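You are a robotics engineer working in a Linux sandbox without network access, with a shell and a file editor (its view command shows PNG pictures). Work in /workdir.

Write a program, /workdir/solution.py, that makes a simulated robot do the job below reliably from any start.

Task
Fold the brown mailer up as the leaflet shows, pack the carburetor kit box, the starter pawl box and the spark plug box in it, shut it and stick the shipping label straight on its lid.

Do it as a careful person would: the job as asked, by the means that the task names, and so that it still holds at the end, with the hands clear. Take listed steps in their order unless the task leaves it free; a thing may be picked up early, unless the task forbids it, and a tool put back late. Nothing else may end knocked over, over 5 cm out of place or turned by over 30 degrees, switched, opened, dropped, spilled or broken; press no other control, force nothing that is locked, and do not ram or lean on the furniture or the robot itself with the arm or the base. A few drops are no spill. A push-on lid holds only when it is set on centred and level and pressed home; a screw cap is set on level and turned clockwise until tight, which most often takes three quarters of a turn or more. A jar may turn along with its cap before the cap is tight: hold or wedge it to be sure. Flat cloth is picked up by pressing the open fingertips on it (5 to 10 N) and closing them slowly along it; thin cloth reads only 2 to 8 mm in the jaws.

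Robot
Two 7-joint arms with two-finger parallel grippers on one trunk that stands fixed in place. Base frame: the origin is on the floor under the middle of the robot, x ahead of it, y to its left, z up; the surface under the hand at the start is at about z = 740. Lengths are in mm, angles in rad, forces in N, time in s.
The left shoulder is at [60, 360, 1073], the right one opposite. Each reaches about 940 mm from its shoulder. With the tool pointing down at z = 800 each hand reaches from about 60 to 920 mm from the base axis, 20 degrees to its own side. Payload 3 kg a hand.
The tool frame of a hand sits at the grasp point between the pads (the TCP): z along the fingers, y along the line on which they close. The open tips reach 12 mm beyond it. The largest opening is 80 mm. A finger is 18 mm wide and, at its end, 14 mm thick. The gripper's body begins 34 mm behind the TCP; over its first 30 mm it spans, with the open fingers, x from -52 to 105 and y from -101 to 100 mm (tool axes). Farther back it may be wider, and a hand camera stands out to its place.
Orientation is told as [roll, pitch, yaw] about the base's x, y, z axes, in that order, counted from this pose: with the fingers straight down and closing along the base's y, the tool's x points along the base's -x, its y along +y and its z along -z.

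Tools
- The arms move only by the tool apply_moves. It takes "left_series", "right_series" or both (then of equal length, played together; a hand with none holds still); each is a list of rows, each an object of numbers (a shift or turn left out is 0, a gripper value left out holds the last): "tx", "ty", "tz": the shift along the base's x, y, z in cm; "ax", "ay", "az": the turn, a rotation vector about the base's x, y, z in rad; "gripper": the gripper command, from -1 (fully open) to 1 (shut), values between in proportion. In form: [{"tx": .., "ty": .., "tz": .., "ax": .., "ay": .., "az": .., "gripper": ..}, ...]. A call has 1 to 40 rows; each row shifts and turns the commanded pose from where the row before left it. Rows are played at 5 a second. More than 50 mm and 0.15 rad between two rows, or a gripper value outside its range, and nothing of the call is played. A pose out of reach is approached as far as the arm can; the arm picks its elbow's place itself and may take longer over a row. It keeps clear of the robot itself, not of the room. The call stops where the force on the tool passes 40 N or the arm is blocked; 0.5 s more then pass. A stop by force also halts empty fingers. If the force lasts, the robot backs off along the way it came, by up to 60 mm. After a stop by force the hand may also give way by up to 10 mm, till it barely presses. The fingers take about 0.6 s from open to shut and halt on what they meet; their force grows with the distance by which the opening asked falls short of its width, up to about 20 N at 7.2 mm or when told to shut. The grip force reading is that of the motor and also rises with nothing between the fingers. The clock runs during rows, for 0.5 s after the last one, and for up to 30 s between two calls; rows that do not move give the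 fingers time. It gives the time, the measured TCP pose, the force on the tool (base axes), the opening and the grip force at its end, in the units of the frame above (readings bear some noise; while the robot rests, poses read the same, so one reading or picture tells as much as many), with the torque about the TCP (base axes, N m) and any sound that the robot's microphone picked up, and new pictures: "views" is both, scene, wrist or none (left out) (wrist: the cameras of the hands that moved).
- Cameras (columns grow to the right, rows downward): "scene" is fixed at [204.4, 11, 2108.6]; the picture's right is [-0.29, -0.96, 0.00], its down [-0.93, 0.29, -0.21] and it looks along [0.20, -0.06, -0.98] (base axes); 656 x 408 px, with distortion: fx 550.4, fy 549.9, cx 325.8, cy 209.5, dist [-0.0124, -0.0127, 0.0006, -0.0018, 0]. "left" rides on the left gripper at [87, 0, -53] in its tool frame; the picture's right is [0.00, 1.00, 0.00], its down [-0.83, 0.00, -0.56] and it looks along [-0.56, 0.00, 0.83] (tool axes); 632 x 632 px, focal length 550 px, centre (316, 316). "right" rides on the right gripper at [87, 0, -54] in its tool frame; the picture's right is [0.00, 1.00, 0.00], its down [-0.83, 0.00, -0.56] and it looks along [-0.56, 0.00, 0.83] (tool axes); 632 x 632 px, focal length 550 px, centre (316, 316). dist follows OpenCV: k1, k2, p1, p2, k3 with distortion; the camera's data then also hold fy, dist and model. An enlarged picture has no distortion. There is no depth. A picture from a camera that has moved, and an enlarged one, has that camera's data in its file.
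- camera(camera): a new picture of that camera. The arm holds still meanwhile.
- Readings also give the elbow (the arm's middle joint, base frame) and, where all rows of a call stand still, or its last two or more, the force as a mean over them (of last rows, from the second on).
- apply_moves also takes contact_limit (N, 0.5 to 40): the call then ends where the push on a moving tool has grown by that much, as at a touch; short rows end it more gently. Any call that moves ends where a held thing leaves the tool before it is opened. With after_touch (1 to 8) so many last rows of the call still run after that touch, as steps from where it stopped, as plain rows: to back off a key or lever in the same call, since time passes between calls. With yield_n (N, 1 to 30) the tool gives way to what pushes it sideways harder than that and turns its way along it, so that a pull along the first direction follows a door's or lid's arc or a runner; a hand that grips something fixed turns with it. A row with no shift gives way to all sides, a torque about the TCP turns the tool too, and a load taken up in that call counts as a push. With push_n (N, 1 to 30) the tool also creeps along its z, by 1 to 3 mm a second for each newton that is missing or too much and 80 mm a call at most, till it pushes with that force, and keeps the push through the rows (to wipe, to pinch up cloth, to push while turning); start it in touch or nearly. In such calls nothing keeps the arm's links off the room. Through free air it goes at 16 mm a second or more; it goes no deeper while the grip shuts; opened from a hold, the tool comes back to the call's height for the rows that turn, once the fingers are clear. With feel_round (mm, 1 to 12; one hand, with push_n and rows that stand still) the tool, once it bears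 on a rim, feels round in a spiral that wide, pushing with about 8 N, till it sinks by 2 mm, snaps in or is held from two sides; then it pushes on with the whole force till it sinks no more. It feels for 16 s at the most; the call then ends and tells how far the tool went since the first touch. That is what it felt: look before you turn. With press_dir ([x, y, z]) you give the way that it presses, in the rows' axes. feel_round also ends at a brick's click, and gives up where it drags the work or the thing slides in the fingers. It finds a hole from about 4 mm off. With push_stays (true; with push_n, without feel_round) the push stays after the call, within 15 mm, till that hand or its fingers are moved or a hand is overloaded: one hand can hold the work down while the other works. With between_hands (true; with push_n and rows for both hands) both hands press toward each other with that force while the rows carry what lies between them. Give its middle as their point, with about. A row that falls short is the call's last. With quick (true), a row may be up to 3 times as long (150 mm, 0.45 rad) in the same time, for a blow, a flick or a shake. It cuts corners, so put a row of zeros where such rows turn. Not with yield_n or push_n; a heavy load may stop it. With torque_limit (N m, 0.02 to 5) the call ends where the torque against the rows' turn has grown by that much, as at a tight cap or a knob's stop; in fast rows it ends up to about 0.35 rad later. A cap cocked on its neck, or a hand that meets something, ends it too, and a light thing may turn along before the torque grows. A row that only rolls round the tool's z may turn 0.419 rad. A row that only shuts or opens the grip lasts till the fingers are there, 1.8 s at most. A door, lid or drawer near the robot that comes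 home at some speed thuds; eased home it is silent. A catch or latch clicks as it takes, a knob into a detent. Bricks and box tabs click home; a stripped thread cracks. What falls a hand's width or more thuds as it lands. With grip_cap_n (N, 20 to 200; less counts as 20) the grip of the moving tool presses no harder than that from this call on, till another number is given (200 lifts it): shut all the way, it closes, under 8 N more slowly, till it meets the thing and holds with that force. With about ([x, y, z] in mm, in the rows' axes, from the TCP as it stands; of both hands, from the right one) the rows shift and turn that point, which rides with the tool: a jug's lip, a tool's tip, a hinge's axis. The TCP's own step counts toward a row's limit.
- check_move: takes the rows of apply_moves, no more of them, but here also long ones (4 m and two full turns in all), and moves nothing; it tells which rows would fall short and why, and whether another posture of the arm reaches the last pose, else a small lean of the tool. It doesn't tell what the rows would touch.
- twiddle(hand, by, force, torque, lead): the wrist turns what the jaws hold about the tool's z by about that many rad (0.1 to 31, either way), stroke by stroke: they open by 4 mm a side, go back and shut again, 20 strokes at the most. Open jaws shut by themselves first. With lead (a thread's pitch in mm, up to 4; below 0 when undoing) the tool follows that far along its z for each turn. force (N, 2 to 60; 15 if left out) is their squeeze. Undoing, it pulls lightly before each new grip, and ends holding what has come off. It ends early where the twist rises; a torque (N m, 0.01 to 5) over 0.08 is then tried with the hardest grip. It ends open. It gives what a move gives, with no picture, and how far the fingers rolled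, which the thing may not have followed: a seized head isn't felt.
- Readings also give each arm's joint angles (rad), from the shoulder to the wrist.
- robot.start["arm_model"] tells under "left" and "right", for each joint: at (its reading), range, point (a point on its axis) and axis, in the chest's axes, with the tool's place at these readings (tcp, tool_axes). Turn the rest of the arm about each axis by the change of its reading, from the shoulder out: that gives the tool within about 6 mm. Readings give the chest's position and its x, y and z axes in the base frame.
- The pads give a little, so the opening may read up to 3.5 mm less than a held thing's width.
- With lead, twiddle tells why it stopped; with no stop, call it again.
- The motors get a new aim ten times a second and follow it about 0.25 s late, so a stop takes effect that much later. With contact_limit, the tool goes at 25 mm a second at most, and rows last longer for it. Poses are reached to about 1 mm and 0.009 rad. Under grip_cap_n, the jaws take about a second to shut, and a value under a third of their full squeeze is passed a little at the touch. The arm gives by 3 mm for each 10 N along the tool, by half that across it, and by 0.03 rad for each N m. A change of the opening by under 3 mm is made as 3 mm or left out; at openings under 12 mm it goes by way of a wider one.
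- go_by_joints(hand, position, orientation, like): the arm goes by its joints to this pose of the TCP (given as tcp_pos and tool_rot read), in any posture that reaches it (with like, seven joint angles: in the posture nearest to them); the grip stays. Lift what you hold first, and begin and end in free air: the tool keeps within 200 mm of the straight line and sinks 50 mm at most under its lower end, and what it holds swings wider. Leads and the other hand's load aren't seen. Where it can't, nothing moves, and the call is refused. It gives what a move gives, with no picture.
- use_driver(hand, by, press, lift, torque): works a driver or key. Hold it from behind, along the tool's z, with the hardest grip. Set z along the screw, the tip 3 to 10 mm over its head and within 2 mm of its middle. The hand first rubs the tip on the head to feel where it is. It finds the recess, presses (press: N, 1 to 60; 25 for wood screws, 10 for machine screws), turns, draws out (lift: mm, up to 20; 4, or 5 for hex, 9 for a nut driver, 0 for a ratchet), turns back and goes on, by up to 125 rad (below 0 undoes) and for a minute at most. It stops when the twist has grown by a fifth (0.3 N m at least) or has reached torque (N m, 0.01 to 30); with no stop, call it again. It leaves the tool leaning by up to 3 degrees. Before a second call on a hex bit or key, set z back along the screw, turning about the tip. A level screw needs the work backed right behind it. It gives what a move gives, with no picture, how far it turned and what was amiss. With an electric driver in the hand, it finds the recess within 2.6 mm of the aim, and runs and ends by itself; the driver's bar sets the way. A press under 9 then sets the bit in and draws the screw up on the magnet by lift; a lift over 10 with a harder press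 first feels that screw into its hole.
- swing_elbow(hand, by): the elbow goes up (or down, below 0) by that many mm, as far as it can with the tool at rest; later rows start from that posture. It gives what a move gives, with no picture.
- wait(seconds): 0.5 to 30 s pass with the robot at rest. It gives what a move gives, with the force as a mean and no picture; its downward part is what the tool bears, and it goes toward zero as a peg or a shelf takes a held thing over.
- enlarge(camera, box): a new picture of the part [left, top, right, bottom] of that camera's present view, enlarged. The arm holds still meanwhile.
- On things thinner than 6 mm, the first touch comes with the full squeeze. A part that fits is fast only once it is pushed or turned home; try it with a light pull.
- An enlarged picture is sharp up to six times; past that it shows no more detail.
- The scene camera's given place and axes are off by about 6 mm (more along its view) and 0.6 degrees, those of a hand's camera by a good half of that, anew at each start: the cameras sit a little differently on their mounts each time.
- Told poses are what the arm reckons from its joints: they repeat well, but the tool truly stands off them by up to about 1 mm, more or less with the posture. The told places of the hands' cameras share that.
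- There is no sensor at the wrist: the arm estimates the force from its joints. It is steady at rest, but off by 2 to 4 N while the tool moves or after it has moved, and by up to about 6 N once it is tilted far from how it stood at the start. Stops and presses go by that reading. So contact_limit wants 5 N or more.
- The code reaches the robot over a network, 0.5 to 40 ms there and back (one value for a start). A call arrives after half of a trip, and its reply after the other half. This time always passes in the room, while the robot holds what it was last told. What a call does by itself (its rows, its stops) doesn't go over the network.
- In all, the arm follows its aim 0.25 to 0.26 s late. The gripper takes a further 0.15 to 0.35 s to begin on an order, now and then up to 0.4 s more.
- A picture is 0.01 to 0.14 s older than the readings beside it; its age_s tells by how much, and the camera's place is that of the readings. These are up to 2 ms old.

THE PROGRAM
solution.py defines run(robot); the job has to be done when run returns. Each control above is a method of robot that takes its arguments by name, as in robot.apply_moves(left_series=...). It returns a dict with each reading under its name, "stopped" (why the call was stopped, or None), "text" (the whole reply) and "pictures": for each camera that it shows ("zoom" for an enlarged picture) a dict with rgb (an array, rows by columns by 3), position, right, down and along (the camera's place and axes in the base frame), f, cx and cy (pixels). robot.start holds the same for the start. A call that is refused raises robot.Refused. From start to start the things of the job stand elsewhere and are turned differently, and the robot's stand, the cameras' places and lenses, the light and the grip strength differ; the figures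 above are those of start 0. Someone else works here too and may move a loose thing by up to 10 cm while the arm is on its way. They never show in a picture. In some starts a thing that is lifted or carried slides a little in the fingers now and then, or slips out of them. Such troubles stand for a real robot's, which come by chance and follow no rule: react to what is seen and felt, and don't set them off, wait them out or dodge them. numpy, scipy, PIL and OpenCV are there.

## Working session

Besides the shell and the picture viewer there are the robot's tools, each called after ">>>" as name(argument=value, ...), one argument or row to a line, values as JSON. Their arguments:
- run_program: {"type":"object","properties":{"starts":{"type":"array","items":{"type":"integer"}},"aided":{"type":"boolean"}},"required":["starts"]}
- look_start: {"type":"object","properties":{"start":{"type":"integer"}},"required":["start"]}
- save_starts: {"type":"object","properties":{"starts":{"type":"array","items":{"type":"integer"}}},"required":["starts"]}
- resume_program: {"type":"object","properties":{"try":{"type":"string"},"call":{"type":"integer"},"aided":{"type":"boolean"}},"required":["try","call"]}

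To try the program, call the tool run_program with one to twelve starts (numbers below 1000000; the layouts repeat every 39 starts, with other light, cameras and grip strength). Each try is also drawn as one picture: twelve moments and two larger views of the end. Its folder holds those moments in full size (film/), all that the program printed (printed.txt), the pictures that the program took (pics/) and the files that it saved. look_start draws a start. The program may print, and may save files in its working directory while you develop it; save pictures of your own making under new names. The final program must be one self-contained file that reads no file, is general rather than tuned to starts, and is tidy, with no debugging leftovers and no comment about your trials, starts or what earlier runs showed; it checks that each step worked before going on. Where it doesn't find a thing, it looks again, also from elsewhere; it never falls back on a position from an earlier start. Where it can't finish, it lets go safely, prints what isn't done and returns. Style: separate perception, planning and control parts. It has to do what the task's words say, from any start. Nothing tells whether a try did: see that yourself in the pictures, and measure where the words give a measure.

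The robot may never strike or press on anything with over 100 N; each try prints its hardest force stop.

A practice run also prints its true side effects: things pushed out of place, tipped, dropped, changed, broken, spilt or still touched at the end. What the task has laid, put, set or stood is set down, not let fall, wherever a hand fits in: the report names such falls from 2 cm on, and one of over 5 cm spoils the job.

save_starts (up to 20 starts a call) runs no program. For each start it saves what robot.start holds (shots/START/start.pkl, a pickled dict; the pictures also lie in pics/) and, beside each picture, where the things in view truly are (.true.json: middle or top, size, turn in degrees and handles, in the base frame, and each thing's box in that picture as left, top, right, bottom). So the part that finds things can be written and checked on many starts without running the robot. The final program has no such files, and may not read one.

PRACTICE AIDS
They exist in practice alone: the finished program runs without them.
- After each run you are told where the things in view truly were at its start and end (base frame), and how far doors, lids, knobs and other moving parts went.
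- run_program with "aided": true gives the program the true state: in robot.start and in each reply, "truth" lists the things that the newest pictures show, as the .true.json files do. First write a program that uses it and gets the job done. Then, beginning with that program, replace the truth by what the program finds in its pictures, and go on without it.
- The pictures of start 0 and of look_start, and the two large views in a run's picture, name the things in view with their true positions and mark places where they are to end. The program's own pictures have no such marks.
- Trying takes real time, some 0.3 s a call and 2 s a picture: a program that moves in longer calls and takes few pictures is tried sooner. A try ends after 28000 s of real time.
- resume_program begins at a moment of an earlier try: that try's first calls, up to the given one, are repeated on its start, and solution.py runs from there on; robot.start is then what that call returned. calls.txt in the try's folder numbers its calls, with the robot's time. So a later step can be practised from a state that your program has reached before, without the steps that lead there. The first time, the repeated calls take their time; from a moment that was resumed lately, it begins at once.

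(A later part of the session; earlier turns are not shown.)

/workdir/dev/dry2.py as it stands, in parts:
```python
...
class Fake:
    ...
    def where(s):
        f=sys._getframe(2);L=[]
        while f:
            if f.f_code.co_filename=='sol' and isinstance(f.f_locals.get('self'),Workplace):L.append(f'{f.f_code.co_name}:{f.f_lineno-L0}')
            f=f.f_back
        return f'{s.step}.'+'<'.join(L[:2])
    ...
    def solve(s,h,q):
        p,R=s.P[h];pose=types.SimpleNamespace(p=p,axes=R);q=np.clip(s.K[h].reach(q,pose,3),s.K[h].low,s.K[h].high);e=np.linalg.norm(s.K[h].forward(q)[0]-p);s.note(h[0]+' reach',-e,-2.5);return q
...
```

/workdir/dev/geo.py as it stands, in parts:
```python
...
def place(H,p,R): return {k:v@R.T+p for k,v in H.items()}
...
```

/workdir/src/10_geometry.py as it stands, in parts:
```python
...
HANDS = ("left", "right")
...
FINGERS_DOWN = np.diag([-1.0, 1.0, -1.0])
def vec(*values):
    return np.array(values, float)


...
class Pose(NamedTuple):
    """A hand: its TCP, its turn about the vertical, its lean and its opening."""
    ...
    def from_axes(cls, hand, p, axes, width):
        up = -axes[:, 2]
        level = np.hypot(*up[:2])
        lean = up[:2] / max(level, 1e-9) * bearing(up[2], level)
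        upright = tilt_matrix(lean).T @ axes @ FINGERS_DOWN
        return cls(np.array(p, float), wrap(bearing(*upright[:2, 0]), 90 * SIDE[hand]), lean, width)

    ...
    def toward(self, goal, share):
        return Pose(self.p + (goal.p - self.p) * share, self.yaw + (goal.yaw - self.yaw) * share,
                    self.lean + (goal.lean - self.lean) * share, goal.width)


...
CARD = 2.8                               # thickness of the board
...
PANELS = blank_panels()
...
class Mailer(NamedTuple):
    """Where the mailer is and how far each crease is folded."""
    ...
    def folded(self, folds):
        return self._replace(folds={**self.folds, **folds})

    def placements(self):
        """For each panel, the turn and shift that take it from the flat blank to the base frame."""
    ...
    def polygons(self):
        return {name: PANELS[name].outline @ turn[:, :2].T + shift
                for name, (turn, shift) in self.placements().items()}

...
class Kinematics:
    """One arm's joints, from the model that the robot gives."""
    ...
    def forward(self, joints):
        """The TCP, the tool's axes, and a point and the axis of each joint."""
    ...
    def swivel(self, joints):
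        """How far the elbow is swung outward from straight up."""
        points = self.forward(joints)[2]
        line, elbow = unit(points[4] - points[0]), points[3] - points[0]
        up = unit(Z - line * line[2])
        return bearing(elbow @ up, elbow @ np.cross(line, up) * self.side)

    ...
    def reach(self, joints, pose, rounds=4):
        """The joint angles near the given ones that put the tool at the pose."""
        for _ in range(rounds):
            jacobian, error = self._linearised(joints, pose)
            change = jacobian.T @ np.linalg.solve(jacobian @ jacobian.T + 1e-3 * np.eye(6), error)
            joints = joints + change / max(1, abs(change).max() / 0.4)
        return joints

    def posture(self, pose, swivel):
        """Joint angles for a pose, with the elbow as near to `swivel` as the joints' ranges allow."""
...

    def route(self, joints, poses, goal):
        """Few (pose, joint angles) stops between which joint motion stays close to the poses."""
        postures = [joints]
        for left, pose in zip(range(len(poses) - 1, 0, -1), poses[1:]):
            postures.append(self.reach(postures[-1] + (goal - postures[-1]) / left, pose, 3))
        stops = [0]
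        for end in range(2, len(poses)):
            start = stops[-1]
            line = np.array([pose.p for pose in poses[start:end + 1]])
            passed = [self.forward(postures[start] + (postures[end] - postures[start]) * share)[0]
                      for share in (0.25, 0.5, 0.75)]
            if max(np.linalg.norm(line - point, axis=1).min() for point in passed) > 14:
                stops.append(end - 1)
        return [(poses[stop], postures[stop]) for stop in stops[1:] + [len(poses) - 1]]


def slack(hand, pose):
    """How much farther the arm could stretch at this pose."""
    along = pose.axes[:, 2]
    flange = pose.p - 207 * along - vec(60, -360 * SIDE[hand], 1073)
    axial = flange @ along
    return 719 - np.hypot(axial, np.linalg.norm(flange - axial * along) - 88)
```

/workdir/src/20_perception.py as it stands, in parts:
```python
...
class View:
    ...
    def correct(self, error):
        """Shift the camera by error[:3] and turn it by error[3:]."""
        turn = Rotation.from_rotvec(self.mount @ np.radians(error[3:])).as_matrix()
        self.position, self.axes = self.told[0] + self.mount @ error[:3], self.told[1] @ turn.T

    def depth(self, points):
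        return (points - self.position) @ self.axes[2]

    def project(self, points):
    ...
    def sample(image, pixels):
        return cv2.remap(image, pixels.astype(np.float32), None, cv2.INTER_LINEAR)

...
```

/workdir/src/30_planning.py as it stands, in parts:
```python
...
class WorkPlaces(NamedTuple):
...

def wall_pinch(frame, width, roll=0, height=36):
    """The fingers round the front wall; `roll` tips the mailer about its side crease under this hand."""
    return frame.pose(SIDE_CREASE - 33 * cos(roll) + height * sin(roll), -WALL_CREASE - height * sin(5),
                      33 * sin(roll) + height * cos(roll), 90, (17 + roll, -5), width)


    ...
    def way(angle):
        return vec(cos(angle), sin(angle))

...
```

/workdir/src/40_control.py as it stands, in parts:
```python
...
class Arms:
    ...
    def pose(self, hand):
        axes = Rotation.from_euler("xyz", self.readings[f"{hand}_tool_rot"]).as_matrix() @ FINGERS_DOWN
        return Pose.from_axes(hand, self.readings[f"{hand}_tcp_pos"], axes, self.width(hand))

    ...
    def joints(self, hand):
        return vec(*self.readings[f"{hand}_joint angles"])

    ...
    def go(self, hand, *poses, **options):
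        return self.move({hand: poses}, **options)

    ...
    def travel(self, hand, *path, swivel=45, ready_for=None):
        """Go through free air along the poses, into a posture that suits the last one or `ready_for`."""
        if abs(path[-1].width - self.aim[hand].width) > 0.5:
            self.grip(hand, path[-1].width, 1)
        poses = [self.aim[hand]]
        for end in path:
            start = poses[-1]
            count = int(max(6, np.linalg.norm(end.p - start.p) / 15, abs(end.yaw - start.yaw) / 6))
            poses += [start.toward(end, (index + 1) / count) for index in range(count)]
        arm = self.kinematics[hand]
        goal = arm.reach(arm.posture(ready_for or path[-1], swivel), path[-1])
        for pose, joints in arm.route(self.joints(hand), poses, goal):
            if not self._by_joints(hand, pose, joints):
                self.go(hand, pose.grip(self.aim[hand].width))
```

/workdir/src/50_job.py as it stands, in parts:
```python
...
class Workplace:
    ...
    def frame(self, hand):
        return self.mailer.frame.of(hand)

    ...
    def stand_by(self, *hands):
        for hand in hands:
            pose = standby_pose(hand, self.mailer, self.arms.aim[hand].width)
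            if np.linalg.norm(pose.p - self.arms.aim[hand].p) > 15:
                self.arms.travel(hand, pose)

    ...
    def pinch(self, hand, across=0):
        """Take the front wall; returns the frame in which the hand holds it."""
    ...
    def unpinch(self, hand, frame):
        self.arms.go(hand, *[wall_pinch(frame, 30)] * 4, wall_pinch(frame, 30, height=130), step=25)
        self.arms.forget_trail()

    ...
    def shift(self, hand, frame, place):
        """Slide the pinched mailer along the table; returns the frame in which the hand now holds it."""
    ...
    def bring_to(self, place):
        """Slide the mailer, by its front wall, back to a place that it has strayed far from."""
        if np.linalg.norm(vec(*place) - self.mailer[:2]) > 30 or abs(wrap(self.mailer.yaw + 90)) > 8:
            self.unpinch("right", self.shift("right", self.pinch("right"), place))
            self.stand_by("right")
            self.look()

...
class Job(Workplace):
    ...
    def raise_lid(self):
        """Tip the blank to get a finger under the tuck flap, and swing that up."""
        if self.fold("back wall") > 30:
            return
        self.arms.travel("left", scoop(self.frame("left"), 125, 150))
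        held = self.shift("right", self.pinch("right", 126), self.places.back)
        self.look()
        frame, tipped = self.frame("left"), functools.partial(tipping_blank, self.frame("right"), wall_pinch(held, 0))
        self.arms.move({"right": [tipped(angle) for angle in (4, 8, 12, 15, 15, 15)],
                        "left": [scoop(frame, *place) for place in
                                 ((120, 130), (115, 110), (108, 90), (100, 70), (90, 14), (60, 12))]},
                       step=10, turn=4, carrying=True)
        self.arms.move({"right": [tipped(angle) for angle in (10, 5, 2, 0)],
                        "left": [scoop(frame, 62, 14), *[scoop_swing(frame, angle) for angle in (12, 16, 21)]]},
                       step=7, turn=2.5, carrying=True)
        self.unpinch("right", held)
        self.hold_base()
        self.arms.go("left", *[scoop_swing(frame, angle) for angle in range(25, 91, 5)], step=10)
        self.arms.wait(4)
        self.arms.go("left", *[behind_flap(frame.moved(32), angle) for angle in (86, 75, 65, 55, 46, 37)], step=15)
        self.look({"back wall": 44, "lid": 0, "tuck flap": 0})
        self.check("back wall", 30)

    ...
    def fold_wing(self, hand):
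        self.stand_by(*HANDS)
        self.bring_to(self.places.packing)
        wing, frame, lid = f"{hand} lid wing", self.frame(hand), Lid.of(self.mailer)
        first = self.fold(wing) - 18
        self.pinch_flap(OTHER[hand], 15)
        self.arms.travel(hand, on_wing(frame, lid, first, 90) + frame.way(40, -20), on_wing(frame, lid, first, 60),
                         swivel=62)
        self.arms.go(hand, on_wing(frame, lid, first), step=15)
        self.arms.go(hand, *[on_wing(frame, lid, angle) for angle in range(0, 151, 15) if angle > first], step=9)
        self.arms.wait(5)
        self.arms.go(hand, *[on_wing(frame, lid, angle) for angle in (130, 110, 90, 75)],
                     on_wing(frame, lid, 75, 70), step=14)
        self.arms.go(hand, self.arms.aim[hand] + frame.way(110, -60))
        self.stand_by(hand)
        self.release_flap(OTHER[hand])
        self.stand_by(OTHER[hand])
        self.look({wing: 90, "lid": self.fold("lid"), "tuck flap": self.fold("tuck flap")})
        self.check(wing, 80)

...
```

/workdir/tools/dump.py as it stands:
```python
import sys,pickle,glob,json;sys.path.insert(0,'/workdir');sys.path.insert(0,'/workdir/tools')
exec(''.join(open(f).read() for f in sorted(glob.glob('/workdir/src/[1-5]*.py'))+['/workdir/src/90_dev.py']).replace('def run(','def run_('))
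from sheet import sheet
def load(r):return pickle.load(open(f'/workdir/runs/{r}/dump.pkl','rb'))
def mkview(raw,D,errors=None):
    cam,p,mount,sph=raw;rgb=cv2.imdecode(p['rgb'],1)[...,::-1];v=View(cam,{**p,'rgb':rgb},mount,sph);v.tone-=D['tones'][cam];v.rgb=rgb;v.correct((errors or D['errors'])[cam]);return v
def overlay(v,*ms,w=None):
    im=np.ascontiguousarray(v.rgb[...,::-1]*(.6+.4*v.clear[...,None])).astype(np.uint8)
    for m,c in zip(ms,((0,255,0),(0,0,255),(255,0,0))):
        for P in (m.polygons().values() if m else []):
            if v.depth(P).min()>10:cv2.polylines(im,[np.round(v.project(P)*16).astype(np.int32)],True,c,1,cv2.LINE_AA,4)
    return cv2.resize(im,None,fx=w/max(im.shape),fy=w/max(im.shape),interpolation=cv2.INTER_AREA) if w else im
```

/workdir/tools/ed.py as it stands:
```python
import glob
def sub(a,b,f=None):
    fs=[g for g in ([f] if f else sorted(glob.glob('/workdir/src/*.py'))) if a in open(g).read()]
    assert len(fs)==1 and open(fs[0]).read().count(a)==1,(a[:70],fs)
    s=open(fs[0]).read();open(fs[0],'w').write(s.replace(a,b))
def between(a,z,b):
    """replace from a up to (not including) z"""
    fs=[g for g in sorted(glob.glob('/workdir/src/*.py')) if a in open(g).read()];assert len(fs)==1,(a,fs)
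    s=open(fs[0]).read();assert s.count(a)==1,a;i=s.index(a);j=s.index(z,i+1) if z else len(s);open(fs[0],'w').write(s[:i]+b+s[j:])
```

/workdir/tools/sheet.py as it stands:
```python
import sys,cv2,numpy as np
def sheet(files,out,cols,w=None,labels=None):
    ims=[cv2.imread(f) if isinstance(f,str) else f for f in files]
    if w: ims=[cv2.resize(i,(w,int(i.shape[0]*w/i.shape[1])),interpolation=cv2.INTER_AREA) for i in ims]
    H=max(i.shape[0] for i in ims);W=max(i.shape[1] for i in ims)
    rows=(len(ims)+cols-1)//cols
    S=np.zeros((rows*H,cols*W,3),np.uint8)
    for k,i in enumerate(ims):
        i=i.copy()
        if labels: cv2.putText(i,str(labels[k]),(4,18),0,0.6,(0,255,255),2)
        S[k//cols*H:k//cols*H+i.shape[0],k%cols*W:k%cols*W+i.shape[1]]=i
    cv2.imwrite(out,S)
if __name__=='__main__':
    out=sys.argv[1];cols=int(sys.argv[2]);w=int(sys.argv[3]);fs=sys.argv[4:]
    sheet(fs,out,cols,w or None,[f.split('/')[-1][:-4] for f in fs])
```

```bash
cd /workdir; cp -r src /tmp/src_070; python3 - <<'E'
import sys;sys.path.insert(0,'tools')
from ed import *
between('    def route(self, joints, poses, goal):','\n\ndef slack(','''    def route(self, start, goal, poses):
        """Few (pose, joint angles) stops between which joint motion stays close to the poses."""
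        postures = np.linspace(start, goal, len(poses))
        passed = np.array([self.forward(joints)[0] for joints in postures])
        gaps = np.linalg.norm(passed[:, None] - [pose.p for pose in poses], axis=2)
        strays = np.maximum(gaps.min(0), gaps.min(1))[1:-1]
        if strays.max(initial=0) < 14:
            return [(poses[-1], goal)]
        stop = 1 + np.argmax(strays)
        middle = self.reach(postures[stop], poses[stop], 10)
        return self.route(start, middle, poses[:stop + 1]) + self.route(middle, goal, poses[stop:])
''')
sub('arm.route(self.joints(hand), poses, goal)','arm.route(self.joints(hand), goal, poses)')
sub('''            self.unpinch("right", self.shift("right", self.pinch("right"), place))
''','''            self.stand_by(*HANDS)
            held = self.pinch("right", FAR_PINCH if min(place[1], self.mailer.y) < 90 else 0)
            self.unpinch("right", self.shift("right", held, place))
''')
sub('self.pinch("right", 126)','self.pinch("right", FAR_PINCH)')
sub('''def wall_pinch(frame''','''FAR_PINCH = 126                          # so far across, a hand takes the other half of the front wall


def wall_pinch(frame''')
E
cat > /tmp/rt.py <<'E'
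import sys;sys.path.insert(0,'/workdir/tools')
from dump import *
np.set_printoptions(precision=2,suppress=True,linewidth=200)
from scipy.spatial.transform import Rotation
worst=[]
for r in ('070_start27','070_start14','070_start23','070_start20'):
    D=load(r);st=pickle.load(open(f'/workdir/runs/{r}/states.pkl','rb'))[0]['start'];K={h:Kinematics(st['arm_model'][h],h,vec(*st['chest position'])) for h in HANDS}
    T=[t for t in D['trace'] if 'clock' in t]
    def P(t,h):return Pose.from_axes(h,t[h+'_tcp_pos'],Rotation.from_euler('xyz',t[h+'_tool_rot']).as_matrix()@FINGERS_DOWN,0)
    for k,G in itertools.groupby(range(len(T)),lambda i:(T[i]['call'],tuple(T[i]['at']),tuple(T[i]['hands']))):
        G=list(G)
        if k[0]!='go_by_joints' or not k[1] or 'stand_by' not in k[1][0]:continue
        h=k[2][0];a,b=T[G[0]-1],T[G[-1]];s,e=P(a,h),P(b,h);n=int(max(6,np.linalg.norm(e.p-s.p)/15,abs(e.yaw-s.yaw)/6));poses=[s.toward(e,i/n) for i in range(n+1)]
        q=vec(*a[h+'_joint angles']);R=K[h].route(q,K[h].posture(e,45),poses);dev=0;err=0;qq=[q]+[x[1] for x in R]
        for (p,q1),q0 in zip(R,qq):
            err=max(err,np.linalg.norm(K[h].forward(q1)[0]-p.p))
            for t in np.linspace(0,1,9):dev=max(dev,np.linalg.norm(np.linspace(s.p,e.p,60)-K[h].forward(q0+(q1-q0)*t)[0],axis=1).min())
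        worst.append((round(dev),round(err,1),len(R),len(G),r,a['n'],k[1][1:2],np.abs(np.diff(qq,axis=0)).max().round(2),np.min(qq,0)[[1,5]]))
for w in sorted(worst,key=lambda w:-w[0])[:8]:print(w)
print([w for w in worst if w[4:6]==('070_start27',284)]);print(len(worst),sum(w[2] for w in worst),sum(w[3] for w in worst))
E
python3 /tmp/rt.py
```

```text
(63, np.float64(0.0), 6, 4, '070_start27', 284, ('bring_to:1567',), np.float64(1.98), array([ 0.13, -0.46]))
(61, np.float64(0.0), 8, 4, '070_start14', 144, ('fold_back_wall:1836',), np.float64(1.15), array([-0.29,  0.33]))
(20, np.float64(0.0), 7, 5, '070_start23', 238, ('fold_ear:1859',), np.float64(0.8), array([-0.14,  0.15]))
(18, np.float64(0.0), 7, 5, '070_start27', 177, ('fold_ear:1859',), np.float64(0.81), array([-0.11,  0.16]))
(14, np.float64(0.0), 1, 2, '070_start20', 331, ('roll_side:1921',), np.float64(0.5), array([0.67, 0.47]))
(13, np.float64(0.0), 1, 1, '070_start23', 263, ('fold_ear:1859',), np.float64(1.63), array([0.15, 0.39]))
(13, np.float64(0.0), 1, 1, '070_start20', 181, ('bring_to:1567',), np.float64(0.5), array([0.8 , 0.65]))
(12, np.float64(0.0), 1, 1, '070_start27', 202, ('fold_ear:1859',), np.float64(1.72), array([0.18, 0.41]))
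[(63, np.float64(0.0), 6, 4, '070_start27', 284, ('bring_to:1567',), np.float64(1.98), array([ 0.13, -0.46]))]
64 119 110
```

```bash
cd /workdir; python3 - <<'E'
import sys;sys.path.insert(0,'tools')
from ed import *
between('    def route(self, start, goal, poses):','\n\ndef slack(','''    def route(self, start, goal, poses, splits=6):
        """Few (pose, joint angles) stops between which joint motion stays close to the poses."""
        if len(poses) == 2:
            poses = [poses[0], poses[0].toward(poses[1], 0.5), poses[1]]
        postures = np.linspace(start, goal, len(poses))
        passed = np.array([self.forward(joints)[0] for joints in postures])
        gaps = np.linalg.norm(passed[:, None] - [pose.p for pose in poses], axis=2)
        strays = np.maximum(gaps.min(0), gaps.min(1))[1:-1]
        if strays.max() < 14 or not splits:
            return [(poses[-1], goal)]
        stop = 1 + np.argmax(strays)
        middle = self.reach(postures[stop], poses[stop], 10)
        return (self.route(start, middle, poses[:stop + 1], splits - 1)
                + self.route(middle, goal, poses[stop:], splits - 1))
''')
E
python3 /tmp/rt.py
```

```text
(60, np.float64(0.0), 9, 4, '070_start14', 144, ('fold_back_wall:1836',), np.float64(1.1), array([-0.29,  0.33]))
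(57, np.float64(0.0), 7, 4, '070_start27', 284, ('bring_to:1567',), np.float64(1.97), array([ 0.13, -0.46]))
(17, np.float64(0.0), 9, 5, '070_start23', 238, ('fold_ear:1859',), np.float64(0.68), array([-0.14,  0.15]))
(16, np.float64(0.0), 9, 5, '070_start27', 177, ('fold_ear:1859',), np.float64(0.68), array([-0.11,  0.16]))
(14, np.float64(0.0), 1, 2, '070_start20', 331, ('roll_side:1921',), np.float64(0.5), array([0.67, 0.47]))
(13, np.float64(0.0), 1, 1, '070_start23', 263, ('fold_ear:1859',), np.float64(1.63), array([0.15, 0.39]))
(13, np.float64(0.0), 1, 1, '070_start20', 181, ('bring_to:1567',), np.float64(0.5), array([0.8 , 0.65]))
(12, np.float64(0.0), 1, 1, '070_start27', 202, ('fold_ear:1859',), np.float64(1.72), array([0.18, 0.41]))
[(57, np.float64(0.0), 7, 4, '070_start27', 284, ('bring_to:1567',), np.float64(1.97), array([ 0.13, -0.46]))]
64 125 110
```

```bash
cd /workdir; python3 - <<'E'
import sys;sys.path.insert(0,'tools')
from ed import *
between('    def route(self, start, goal, poses, splits=6):','\n\ndef slack(','''    def route(self, start, goal, poses):
        """Few (pose, joint angles) stops between which joint motion stays close to the poses."""
        postures = np.linspace(start, goal, len(poses))
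        passed = np.array([self.forward(joints)[0] for joints in postures])
        gaps = np.linalg.norm(passed[:, None] - [pose.p for pose in poses], axis=2)
        strays = np.maximum(gaps.min(0), gaps.min(1))[1:-1]
        if strays.max(initial=0) < 14:
            return [(poses[-1], goal)]
        stop = 1 + np.argmax(strays)
        middle = self.reach(postures[stop], poses[stop], 10)
        return self.route(start, middle, poses[:stop + 1]) + self.route(middle, goal, poses[stop:])
''')
E
cat >> /tmp/rt.py <<'E'
for r,n,h in(('070_start14',144,'right'),('070_start27',284,'right')):
    D=load(r);st=pickle.load(open(f'/workdir/runs/{r}/states.pkl','rb'))[0]['start'];K=Kinematics(st['arm_model'][h],h,vec(*st['chest position']))
    T={t['n']:t for t in D['trace']};s,e=P(T[n],h),P(T[n+4],h);c=int(max(6,np.linalg.norm(e.p-s.p)/15,abs(e.yaw-s.yaw)/6));poses=[s.toward(e,i/c) for i in range(c+1)]
    q=vec(*T[n][h+'_joint angles']);print(r,s.p,q)
    for p,q1 in K.route(q,K.posture(e,45),poses):print('  ',p.p,q1,K.forward((q+q1)/2)[0],round(K.swivel(q1)));q=q1
    print(' actual');
    for i in range(1,5):print('  ',np.array(T[n+i][h+'_tcp_pos']),np.array(T[n+i][h+'_joint angles']),K.forward((vec(*T[n+i][h+'_joint angles'])+T[n+i-1][h+'_joint angles'])/2)[0])
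E
python3 /tmp/rt.py | tail -28
```

```text
[(63, np.float64(0.0), 6, 4, '070_start27', 284, ('bring_to:1567',), np.float64(1.98), array([ 0.13, -0.46]))]
64 119 110
070_start14 [322.2   5.4 887.1] [ 0.69  0.03  0.25  2.63 -0.55  0.39  1.44]
   [360.53 -58.48 896.67] [ 0.2  -0.08  0.6   2.73 -0.21  0.33  0.62] [341.08 -23.7  893.82] -3
   [ 398.87 -122.36  906.24] [-0.24 -0.19  0.93  2.76  0.31  0.39 -0.34] [382.44 -88.93 904.55] -9
   [ 414.2  -147.91  910.07] [-0.49 -0.27  1.12  2.73  0.54  0.47 -0.74] [ 407.37 -135.35  909.51] -14
   [ 421.87 -160.69  911.99] [-0.55 -0.29  1.15  2.72  0.59  0.5  -0.89] [ 418.12 -154.34  911.07] -15
   [ 429.53 -173.47  913.9 ] [-1.71  0.26  2.09  2.73 -0.42  0.48 -0.29] [ 401.83 -180.44  858.39] 13
   [ 437.2  -186.24  915.81] [-1.62  0.32  1.95  2.71 -0.51  0.52 -0.34] [ 433.63 -179.65  915.72] 17
   [ 460.2  -224.57  921.56] [-1.54  0.52  1.75  2.64 -0.72  0.68 -0.53] [ 449.69 -203.88  922.84] 29
   [ 483.2 -262.9  927.3] [-1.52  0.78  1.66  2.55 -0.91  0.9  -0.73] [ 471.96 -241.95  927.89] 45
 actual
   [ 398.5 -122.6  906.5] [-0.15 -0.18  0.83  2.76  0.25  0.38 -0.3 ] [364.65 -49.77 904.67]
   [ 467.2 -237.9  923.4] [-0.83 -0.27  1.15  2.64  0.57  0.64 -1.57] [ 439.93 -180.59  917.67]
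   [ 475.1 -250.8  925.7] [-1.71  0.32  1.89  2.63 -0.37  0.61 -1.  ] [ 448.62 -250.87  877.34]
   [ 483.2 -262.9  927.3] [-1.52  0.77  1.66  2.55 -0.91  0.9  -0.73] [ 477.82 -254.03  938.45]
070_start27 [ 329.3 -108.8  881.5] [ 0.68  0.13 -0.2   2.5  -2.43 -0.38  1.4 ]
   [ 349.06 -131.64  887.25] [ 0.47  0.14 -0.04  2.45 -2.59 -0.43  1.51] [ 338.67 -119.6   884.28] 0
   [ 358.94 -143.06  890.12] [ 0.52  0.15 -0.13  2.43 -2.6  -0.46  1.49] [ 354.03 -137.27  888.63] -1
   [ 368.82 -154.47  893.  ] [-1.46  0.61  1.71  2.85 -1.02  0.45 -0.39] [ 360.69 -108.81  826.23] 35
   [ 378.71 -165.89  895.88] [-1.54  0.52  1.79  2.86 -0.82  0.4  -0.56] [ 373.78 -160.06  894.98] 29
   [ 418.23 -211.57  907.38] [-1.66  0.51  1.84  2.79 -0.67  0.51 -0.79] [ 400.11 -188.54  901.1 ] 28
   [ 487.4 -291.5  927.5] [-1.59  0.78  1.66  2.55 -0.91  0.9  -0.81] [ 455.1  -244.51  924.34] 45
 actual
   [ 437.1 -234.2  912.1] [ 1.64 -1.37 -1.49  2.65 -1.36  1.27 -0.43] [ 531.49 -192.78 1129.91]
   [ 466.9 -269.   921.5] [ 1.62 -1.28 -1.48  2.57 -1.27  1.26 -0.55] [ 452.27 -251.66  916.13]
   [ 477.  -279.2  924.8] [-1.57  0.89  1.66  2.57 -1.    0.96 -0.72] [ 492.35 -445.74 1017.73]
   [ 487.4 -291.5  927.5] [-1.59  0.77  1.66  2.55 -0.91  0.9  -0.81] [ 481.81 -285.59  926.07]
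```

```bash
cd /workdir; python3 - <<'E'
import sys;sys.path.insert(0,'tools')
from ed import *
between('    def route(self, start, goal, poses):','\n\ndef slack(','''    def route(self, start, goal, poses):
        """Few (pose, joint angles) stops between which joint motion stays close to the poses.

        None if the arm would have to flip over on the way.
        """
        if len(poses) == 2:
            return [(poses[1], goal)] if abs(goal - start).max() < 0.85 else None
        postures = np.linspace(start, goal, len(poses))
        passed = np.array([self.forward(joints)[0] for joints in postures])
        gaps = np.linalg.norm(passed[:, None] - [pose.p for pose in poses], axis=2)
        strays = np.maximum(gaps.min(0), gaps.min(1))[1:-1]
        if strays.max() < 14:
            return [(poses[-1], goal)]
        stop = 1 + np.argmax(strays)
        middle = self.reach(postures[stop], poses[stop], 10)
        first, second = self.route(start, middle, poses[:stop + 1]), self.route(middle, goal, poses[stop:])
        return first and second and first + second
''')
sub('''        for pose, joints in arm.route(self.joints(hand), goal, poses):
''','''        stops = arm.route(self.joints(hand), goal, poses)
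        if stops is None:
            high = path[-1] + 90 * Z
            self.go(hand, *path[:-1], high, step=25, turn=6)
            stops = [(high, arm.reach(goal, high)), (path[-1], goal)]
        for pose, joints in stops:
''')
E
(OMP_NUM_THREADS=1 python3 dev/dry2.py all > /tmp/dry.txt 2>&1 &) ; sleep 1; echo started
```

```text
started
```

```bash
cd /workdir; python3 - <<'E'
import sys;sys.path.insert(0,'tools')
from ed import *
between('def outline_samples():',None,'')
E
cat > src/22_track.py <<'E'
def panel_sides():
    """Every panel as eight half planes: their outward normals and their offsets."""
    corners = np.array([np.resize(panel.outline, (9, 2)) for panel in PANELS.values()])
    normals = np.diff(corners, axis=1)[..., ::-1] * (1, -1)
    normals *= np.sign((normals * (corners[:, :8] - corners.mean(1, keepdims=True))).sum(2, keepdims=True))
    normals /= np.linalg.norm(normals, axis=2, keepdims=True)
    return normals, (normals * corners[:, :8]).sum(2)


SIDE_NORMALS, SIDE_OFFSETS = panel_sides()


def panel_gaps(points):
    """For each panel, how far points in its plane lie outside it; negative inside."""
    return (points[..., :2] @ SIDE_NORMALS.transpose(0, 2, 1) - SIDE_OFFSETS[:, None]).max(2)


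def outline_samples():
    """Points along the outline of every panel: the panel's index, the point, and the outward normal."""
    samples = []
    for index, panel in enumerate(PANELS.values()):
        for start, end, normal in zip(panel.outline, np.roll(panel.outline, -1, 0), SIDE_NORMALS[index]):
            count = int(np.linalg.norm(end - start) / 8)
            samples += [(index, (*start + (end - start) * (k + 0.5) / count, 0), (*normal, 0)) for k in range(count)]
    return [np.array(column) for column in zip(*samples)]


EDGE_PANEL, EDGE_POINT, EDGE_OUTWARD = outline_samples()


class Edges:
    """The outline samples of a mailer in the base frame."""

    def __init__(self, mailer):
        self.turns, self.shifts = map(np.array, zip(*mailer.placements().values()))
        turns = self.turns[EDGE_PANEL]
        self.points = (turns @ EDGE_POINT[..., None])[..., 0] + self.shifts[EDGE_PANEL]
        self.outward, self.normals = (turns @ EDGE_OUTWARD[..., None])[..., 0], turns[..., 2]

    def _in_panels(self, points):
        return (points - self.shifts[:, None]) @ self.turns

    def seen_from(self, eye):
        """Which samples are neither hidden by a panel nor on a crease that is still flat."""
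        eye, points, beyond = map(self._in_panels, (eye[None], self.points, self.points + 2.5 * self.outward))
        behind = points[..., 2] * np.sign(eye[..., 2]) < -2
        crossing = eye + (points - eye) * eye[..., 2:] / (eye[..., 2:] - points[..., 2:] + 1e-9)
        flat = (abs(beyond[..., 2]) < 1.1) & (panel_gaps(beyond) < 0)
        return ~np.any(behind & (panel_gaps(crossing) < 2) | flat, 0)


def draw_mailer(view, polygons, shrink):
    mask = np.zeros(view.clear[::shrink, ::shrink].shape, np.float32)
    for polygon in polygons:
        if view.depth(polygon).min() > 10:
            cv2.fillConvexPoly(mask, np.round(view.project(polygon) * 16 / shrink).astype(np.int32), 1, shift=4)
    return mask


class Matches(NamedTuple):
    """Outline samples, where a view shows their edges, and how clearly."""

    index: np.ndarray
    face: np.ndarray
    pixel: np.ndarray
    across: np.ndarray
    strength: np.ndarray

    def misses(self, view, edges):
        points = edges.points[self.index] + edges.normals[self.index] * self.face[:, None]
        return ((view.project(points) - self.pixel) * self.across).sum(1)


def match_edges(view, mailer, reach):
    """Look for the mailer's edges within `reach` mm of where they are expected."""
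    edges = Edges(mailer)
    pixels = view.project(edges.points)
    scale = view.focal[0] / np.maximum(view.depth(edges.points), 1)[:, None]
    along = view.project(edges.points + np.cross(edges.outward, edges.normals)) - pixels
    across = along[:, ::-1] * (1, -1) / (np.linalg.norm(along, axis=1, keepdims=True) + 1e-9) * scale
    sides = view.sample(draw_mailer(view, mailer.polygons().values(), 2),
                        (pixels[:, None] + across[:, None] * [[-4], [4]]) / 2)
    outward = sides[:, 0] - sides[:, 1]
    outer = abs(outward) > 0.9
    across *= np.where(outward < 0, -1, 1)[:, None]
    face = CARD / 2 * np.sign(np.where(outer, ((view.project(edges.points + edges.normals) - pixels) * across).sum(1),
                                       ((view.position - edges.points) * edges.normals).sum(1)))
    pixels = view.project(edges.points + edges.normals * face[:, None])

    offsets = np.arange(-reach - 2, reach + 2.1, 0.5)
    lines = pixels[:, None] + across[:, None] * offsets[:, None]
    in_sight = (edges.seen_from(view.position) & (view.sample(view.clear, lines).min(1) > 0.9)
                & (scale[:, 0] > 0.6) & (scale[:, 0] < 12) & (np.linalg.norm(along, axis=1) > 0.3 * scale[:, 0]))
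    tone, card = (np.mean([view.sample(image, lines + along[:, None] * shift) for shift in (-3, -1, 1, 3)], 0)
                  for image in (view.tone, view.card))
    step = np.linalg.norm(cv2.filter2D(tone, -1, vec(1, 1, 1, 0, -1, -1, -1)[None] / 3), axis=2)
    drop = cv2.filter2D(card, -1, vec(1, 1, 1, 1, 0, -1, -1, -1, -1)[None] / 4)
    strength = np.sqrt(step / P['step']) + outer[:, None] * drop * P['drop']
    best = 4 + np.argmax((strength * (1 - P['near'] * (offsets / reach) ** 2))[:, 4:-4], 1)
    before, peak, after = (strength[np.arange(len(best)), best + shift] for shift in (-1, 0, 1))
    offset = offsets[best] + np.clip(0.25 * (after - before) / np.maximum(2 * peak - before - after, 1e-3), -0.5, 0.5)
    index = np.flatnonzero(in_sight)
    return Matches(index, face[index], (pixels + across * offset[:, None])[index], (across / scale ** 2)[index],
                   (np.clip(2 * peak - 1, 0, 1) * np.where(outer, 1, P['inner']))[index])


P = dict(step=0.25, drop=1.5, near=0.4, inner=0.5, w=0.15, tol=0.4)
CAMERA_SPREAD = {"scene": vec(6, 6, 9, 0.6, 0.6, 0.6),
                 "left": vec(3.5, 3.5, 3.5, 0.4, 0.4, 0.4),
                 "right": vec(3.5, 3.5, 3.5, 0.4, 0.4, 0.4)}


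def fit_outline(views, mailer, spread, camera_errors=None, reaches=(9, 5, 3)):
    """Move the mailer, and the creases named in `spread`, till its edges lie on the pictures.

    With `camera_errors` given, the errors of those cameras are fitted too, in place.
    Returns the mailer and the share of the expected edges that was found.
    """
    creases, cameras = list(spread), list(camera_errors or ())
    sigma = np.concatenate([(8, 8, 4), list(spread.values()), *(CAMERA_SPREAD[name] for name in cameras)])
    prior = np.concatenate([mailer[:3], [mailer.folds[name] for name in creases], np.zeros(6 * len(cameras))])

    def unpack(values):
        for name, error in zip(cameras, values[3 + len(creases):].reshape(-1, 6)):
            camera_errors[name] = error
        for view in views:
            if view.camera in cameras:
                view.correct(camera_errors[view.camera])
        return Mailer(*values[:3], mailer.folds).folded(dict(zip(creases, values[3:])))

    def misses(values):
        edges = Edges(unpack(values))
        return np.concatenate([found.misses(view, edges) for view, found in zip(views, matches)])

    values = prior.copy()
    for reach in reaches:
        matches = [match_edges(view, unpack(values), reach) for view in views]
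        strength, miss = np.concatenate([found.strength for found in matches]), misses(values)
        jacobian = np.array([(misses(values + step) - miss) / 0.01 for step in np.diag(sigma * 0.01)]).T
        change = np.zeros(len(values))
        for tolerance in (reach, reach / 2, reach * P['tol'], reach * P['tol']):
            weight = P['w'] * strength / (1 + ((miss + jacobian @ change) / tolerance) ** 2) ** 2
            change = np.linalg.solve((jacobian.T * weight) @ jacobian + np.eye(len(values)),
                                     (prior - values) / sigma - (jacobian.T * weight) @ miss)
        values = values + change * sigma
    return unpack(values), np.sum((abs(misses(values)) < 2) & (strength > 0.25)) / max(len(miss), 30)


def track_mailer(views, expected, worked):
    spread = {name: 12 if name in worked else 3 for name, angle in expected.folds.items() if name in worked or abs(angle) > 5}
    mailer, found = fit_outline(views, expected, spread)
    return mailer
E
cat > dev/tune.py <<'E'
"""fit accuracy from perturbed truth"""
import sys;sys.path.insert(0,'/workdir/tools')
from dump import *
cv2.setNumThreads(1)
cases=[]
for r in ('070_start20','070_start14','070_start27','070_start23','070_start24','070_start2'):
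    D=load(r)
    for i,L in enumerate(D['looks']):
        if L['by']=='look' and L['true'] and 3<=L['step']<17 and (r[-2:] in('20','27','14') or L['step']>7):cases.append((r,i,L,[mkview(v,D,L['errors']) for v in L['views']]))
def ev(**kw):
    old=dict(P);P.update(kw);rng=np.random.default_rng(0);E=[];F=[];A=[]
    for r,i,L,views in cases:
        true=Mailer(*L['true']);exp=Mailer(*(true[:3]+rng.normal(size=3)*(2.5,2.5,1)),{k:v+(rng.normal()*3 if k in L['worked'] and 'top' not in k and 'inner' not in k else 0) for k,v in true.folds.items()})
        m,f=fit_outline(views,exp,{n:12 if n in L['worked'] else 3 for n,a in exp.folds.items() if n in L['worked'] or abs(a)>5});E.append(vec(*m[:3])-true[:3]);F.append(f)
        A+=[m.folds[k]-true.folds[k] for k in L['worked'] if k in L['listed'] and 'top' not in k and 'inner' not in k]
    E=np.array(E);print(kw,'rms',np.sqrt((E**2).mean(0)).round(2).tolist(),'mean',E.mean(0).round(2).tolist(),'max',abs(E).max(0),'found',np.percentile(F,(0,10,50)).round(2).tolist(),'ang',round(np.sqrt(np.mean(np.square(A))),2),round(np.abs(A).max(),1),flush=True);P.update(old);return E
if __name__=='__main__':
    print(len(cases))
    for a in sys.argv[1:]:eval(f'ev({a})')
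E
time OMP_NUM_THREADS=1 python3 dev/tune.py "" inner=0 inner=1 drop=0.7 drop=3 step=0.12 step=0.5 w=0.05 tol=0.25
```

```text
76
{} rms [0.83, 0.82, 0.26] mean [-0.22, -0.03, -0.01] max [2.  2.2 0.8] found [0.58, 0.79, 0.86] ang 2.22 6.3
{'inner': 0} rms [0.97, 0.92, 0.35] mean [-0.2, -0.12, 0.02] max [3.6 3.3 1.7] found [0.29, 0.4, 0.49] ang 2.46 8.1
{'inner': 1} rms [0.83, 0.79, 0.25] mean [-0.17, 0.0, -0.02] max [2.1 2.2 0.7] found [0.67, 0.83, 0.89] ang 2.29 6.0
{'drop': 0.7} rms [0.85, 0.82, 0.27] mean [-0.14, -0.12, -0.01] max [1.9 2.2 0.8] found [0.59, 0.8, 0.86] ang 2.22 6.2
{'drop': 3} rms [0.81, 0.79, 0.25] mean [-0.27, 0.09, -0.01] max [1.7 2.  0.7] found [0.57, 0.77, 0.84] ang 2.29 6.3
{'step': 0.12} rms [0.82, 0.81, 0.26] mean [-0.18, -0.08, -0.01] max [1.8 2.2 0.7] found [0.73, 0.84, 0.9] ang 2.25 6.3
{'step': 0.5} rms [0.83, 0.81, 0.26] mean [-0.27, 0.01, -0.0] max [2.1 2.4 0.8] found [0.47, 0.63, 0.74] ang 2.24 6.4
{'w': 0.05} rms [0.81, 0.79, 0.26] mean [-0.22, -0.05, -0.01] max [1.9 2.2 0.7] found [0.6, 0.78, 0.86] ang 2.09 6.1
{'tol': 0.25} rms [0.82, 0.82, 0.26] mean [-0.22, -0.01, -0.01] max [1.9 2.2 0.8] found [0.58, 0.79, 0.87] ang 2.27 6.5
real	2m39.687s
user	1m42.914s
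sys	0m1.846s
```

```bash
cd /workdir; cat /tmp/dry.txt | tail -60; wc -l src/*.py; ls
```

```text
   375 src/10_geometry.py
   144 src/20_perception.py
   152 src/22_track.py
    85 src/25_things.py
    45 src/28_eyes.py
   519 src/30_planning.py
   166 src/40_control.py
   667 src/50_job.py
    80 src/90_dev.py
  2233 total
__pycache__
dev
mk.sh
pics
runs
shots
solution.py
src
start0
tools
v
```

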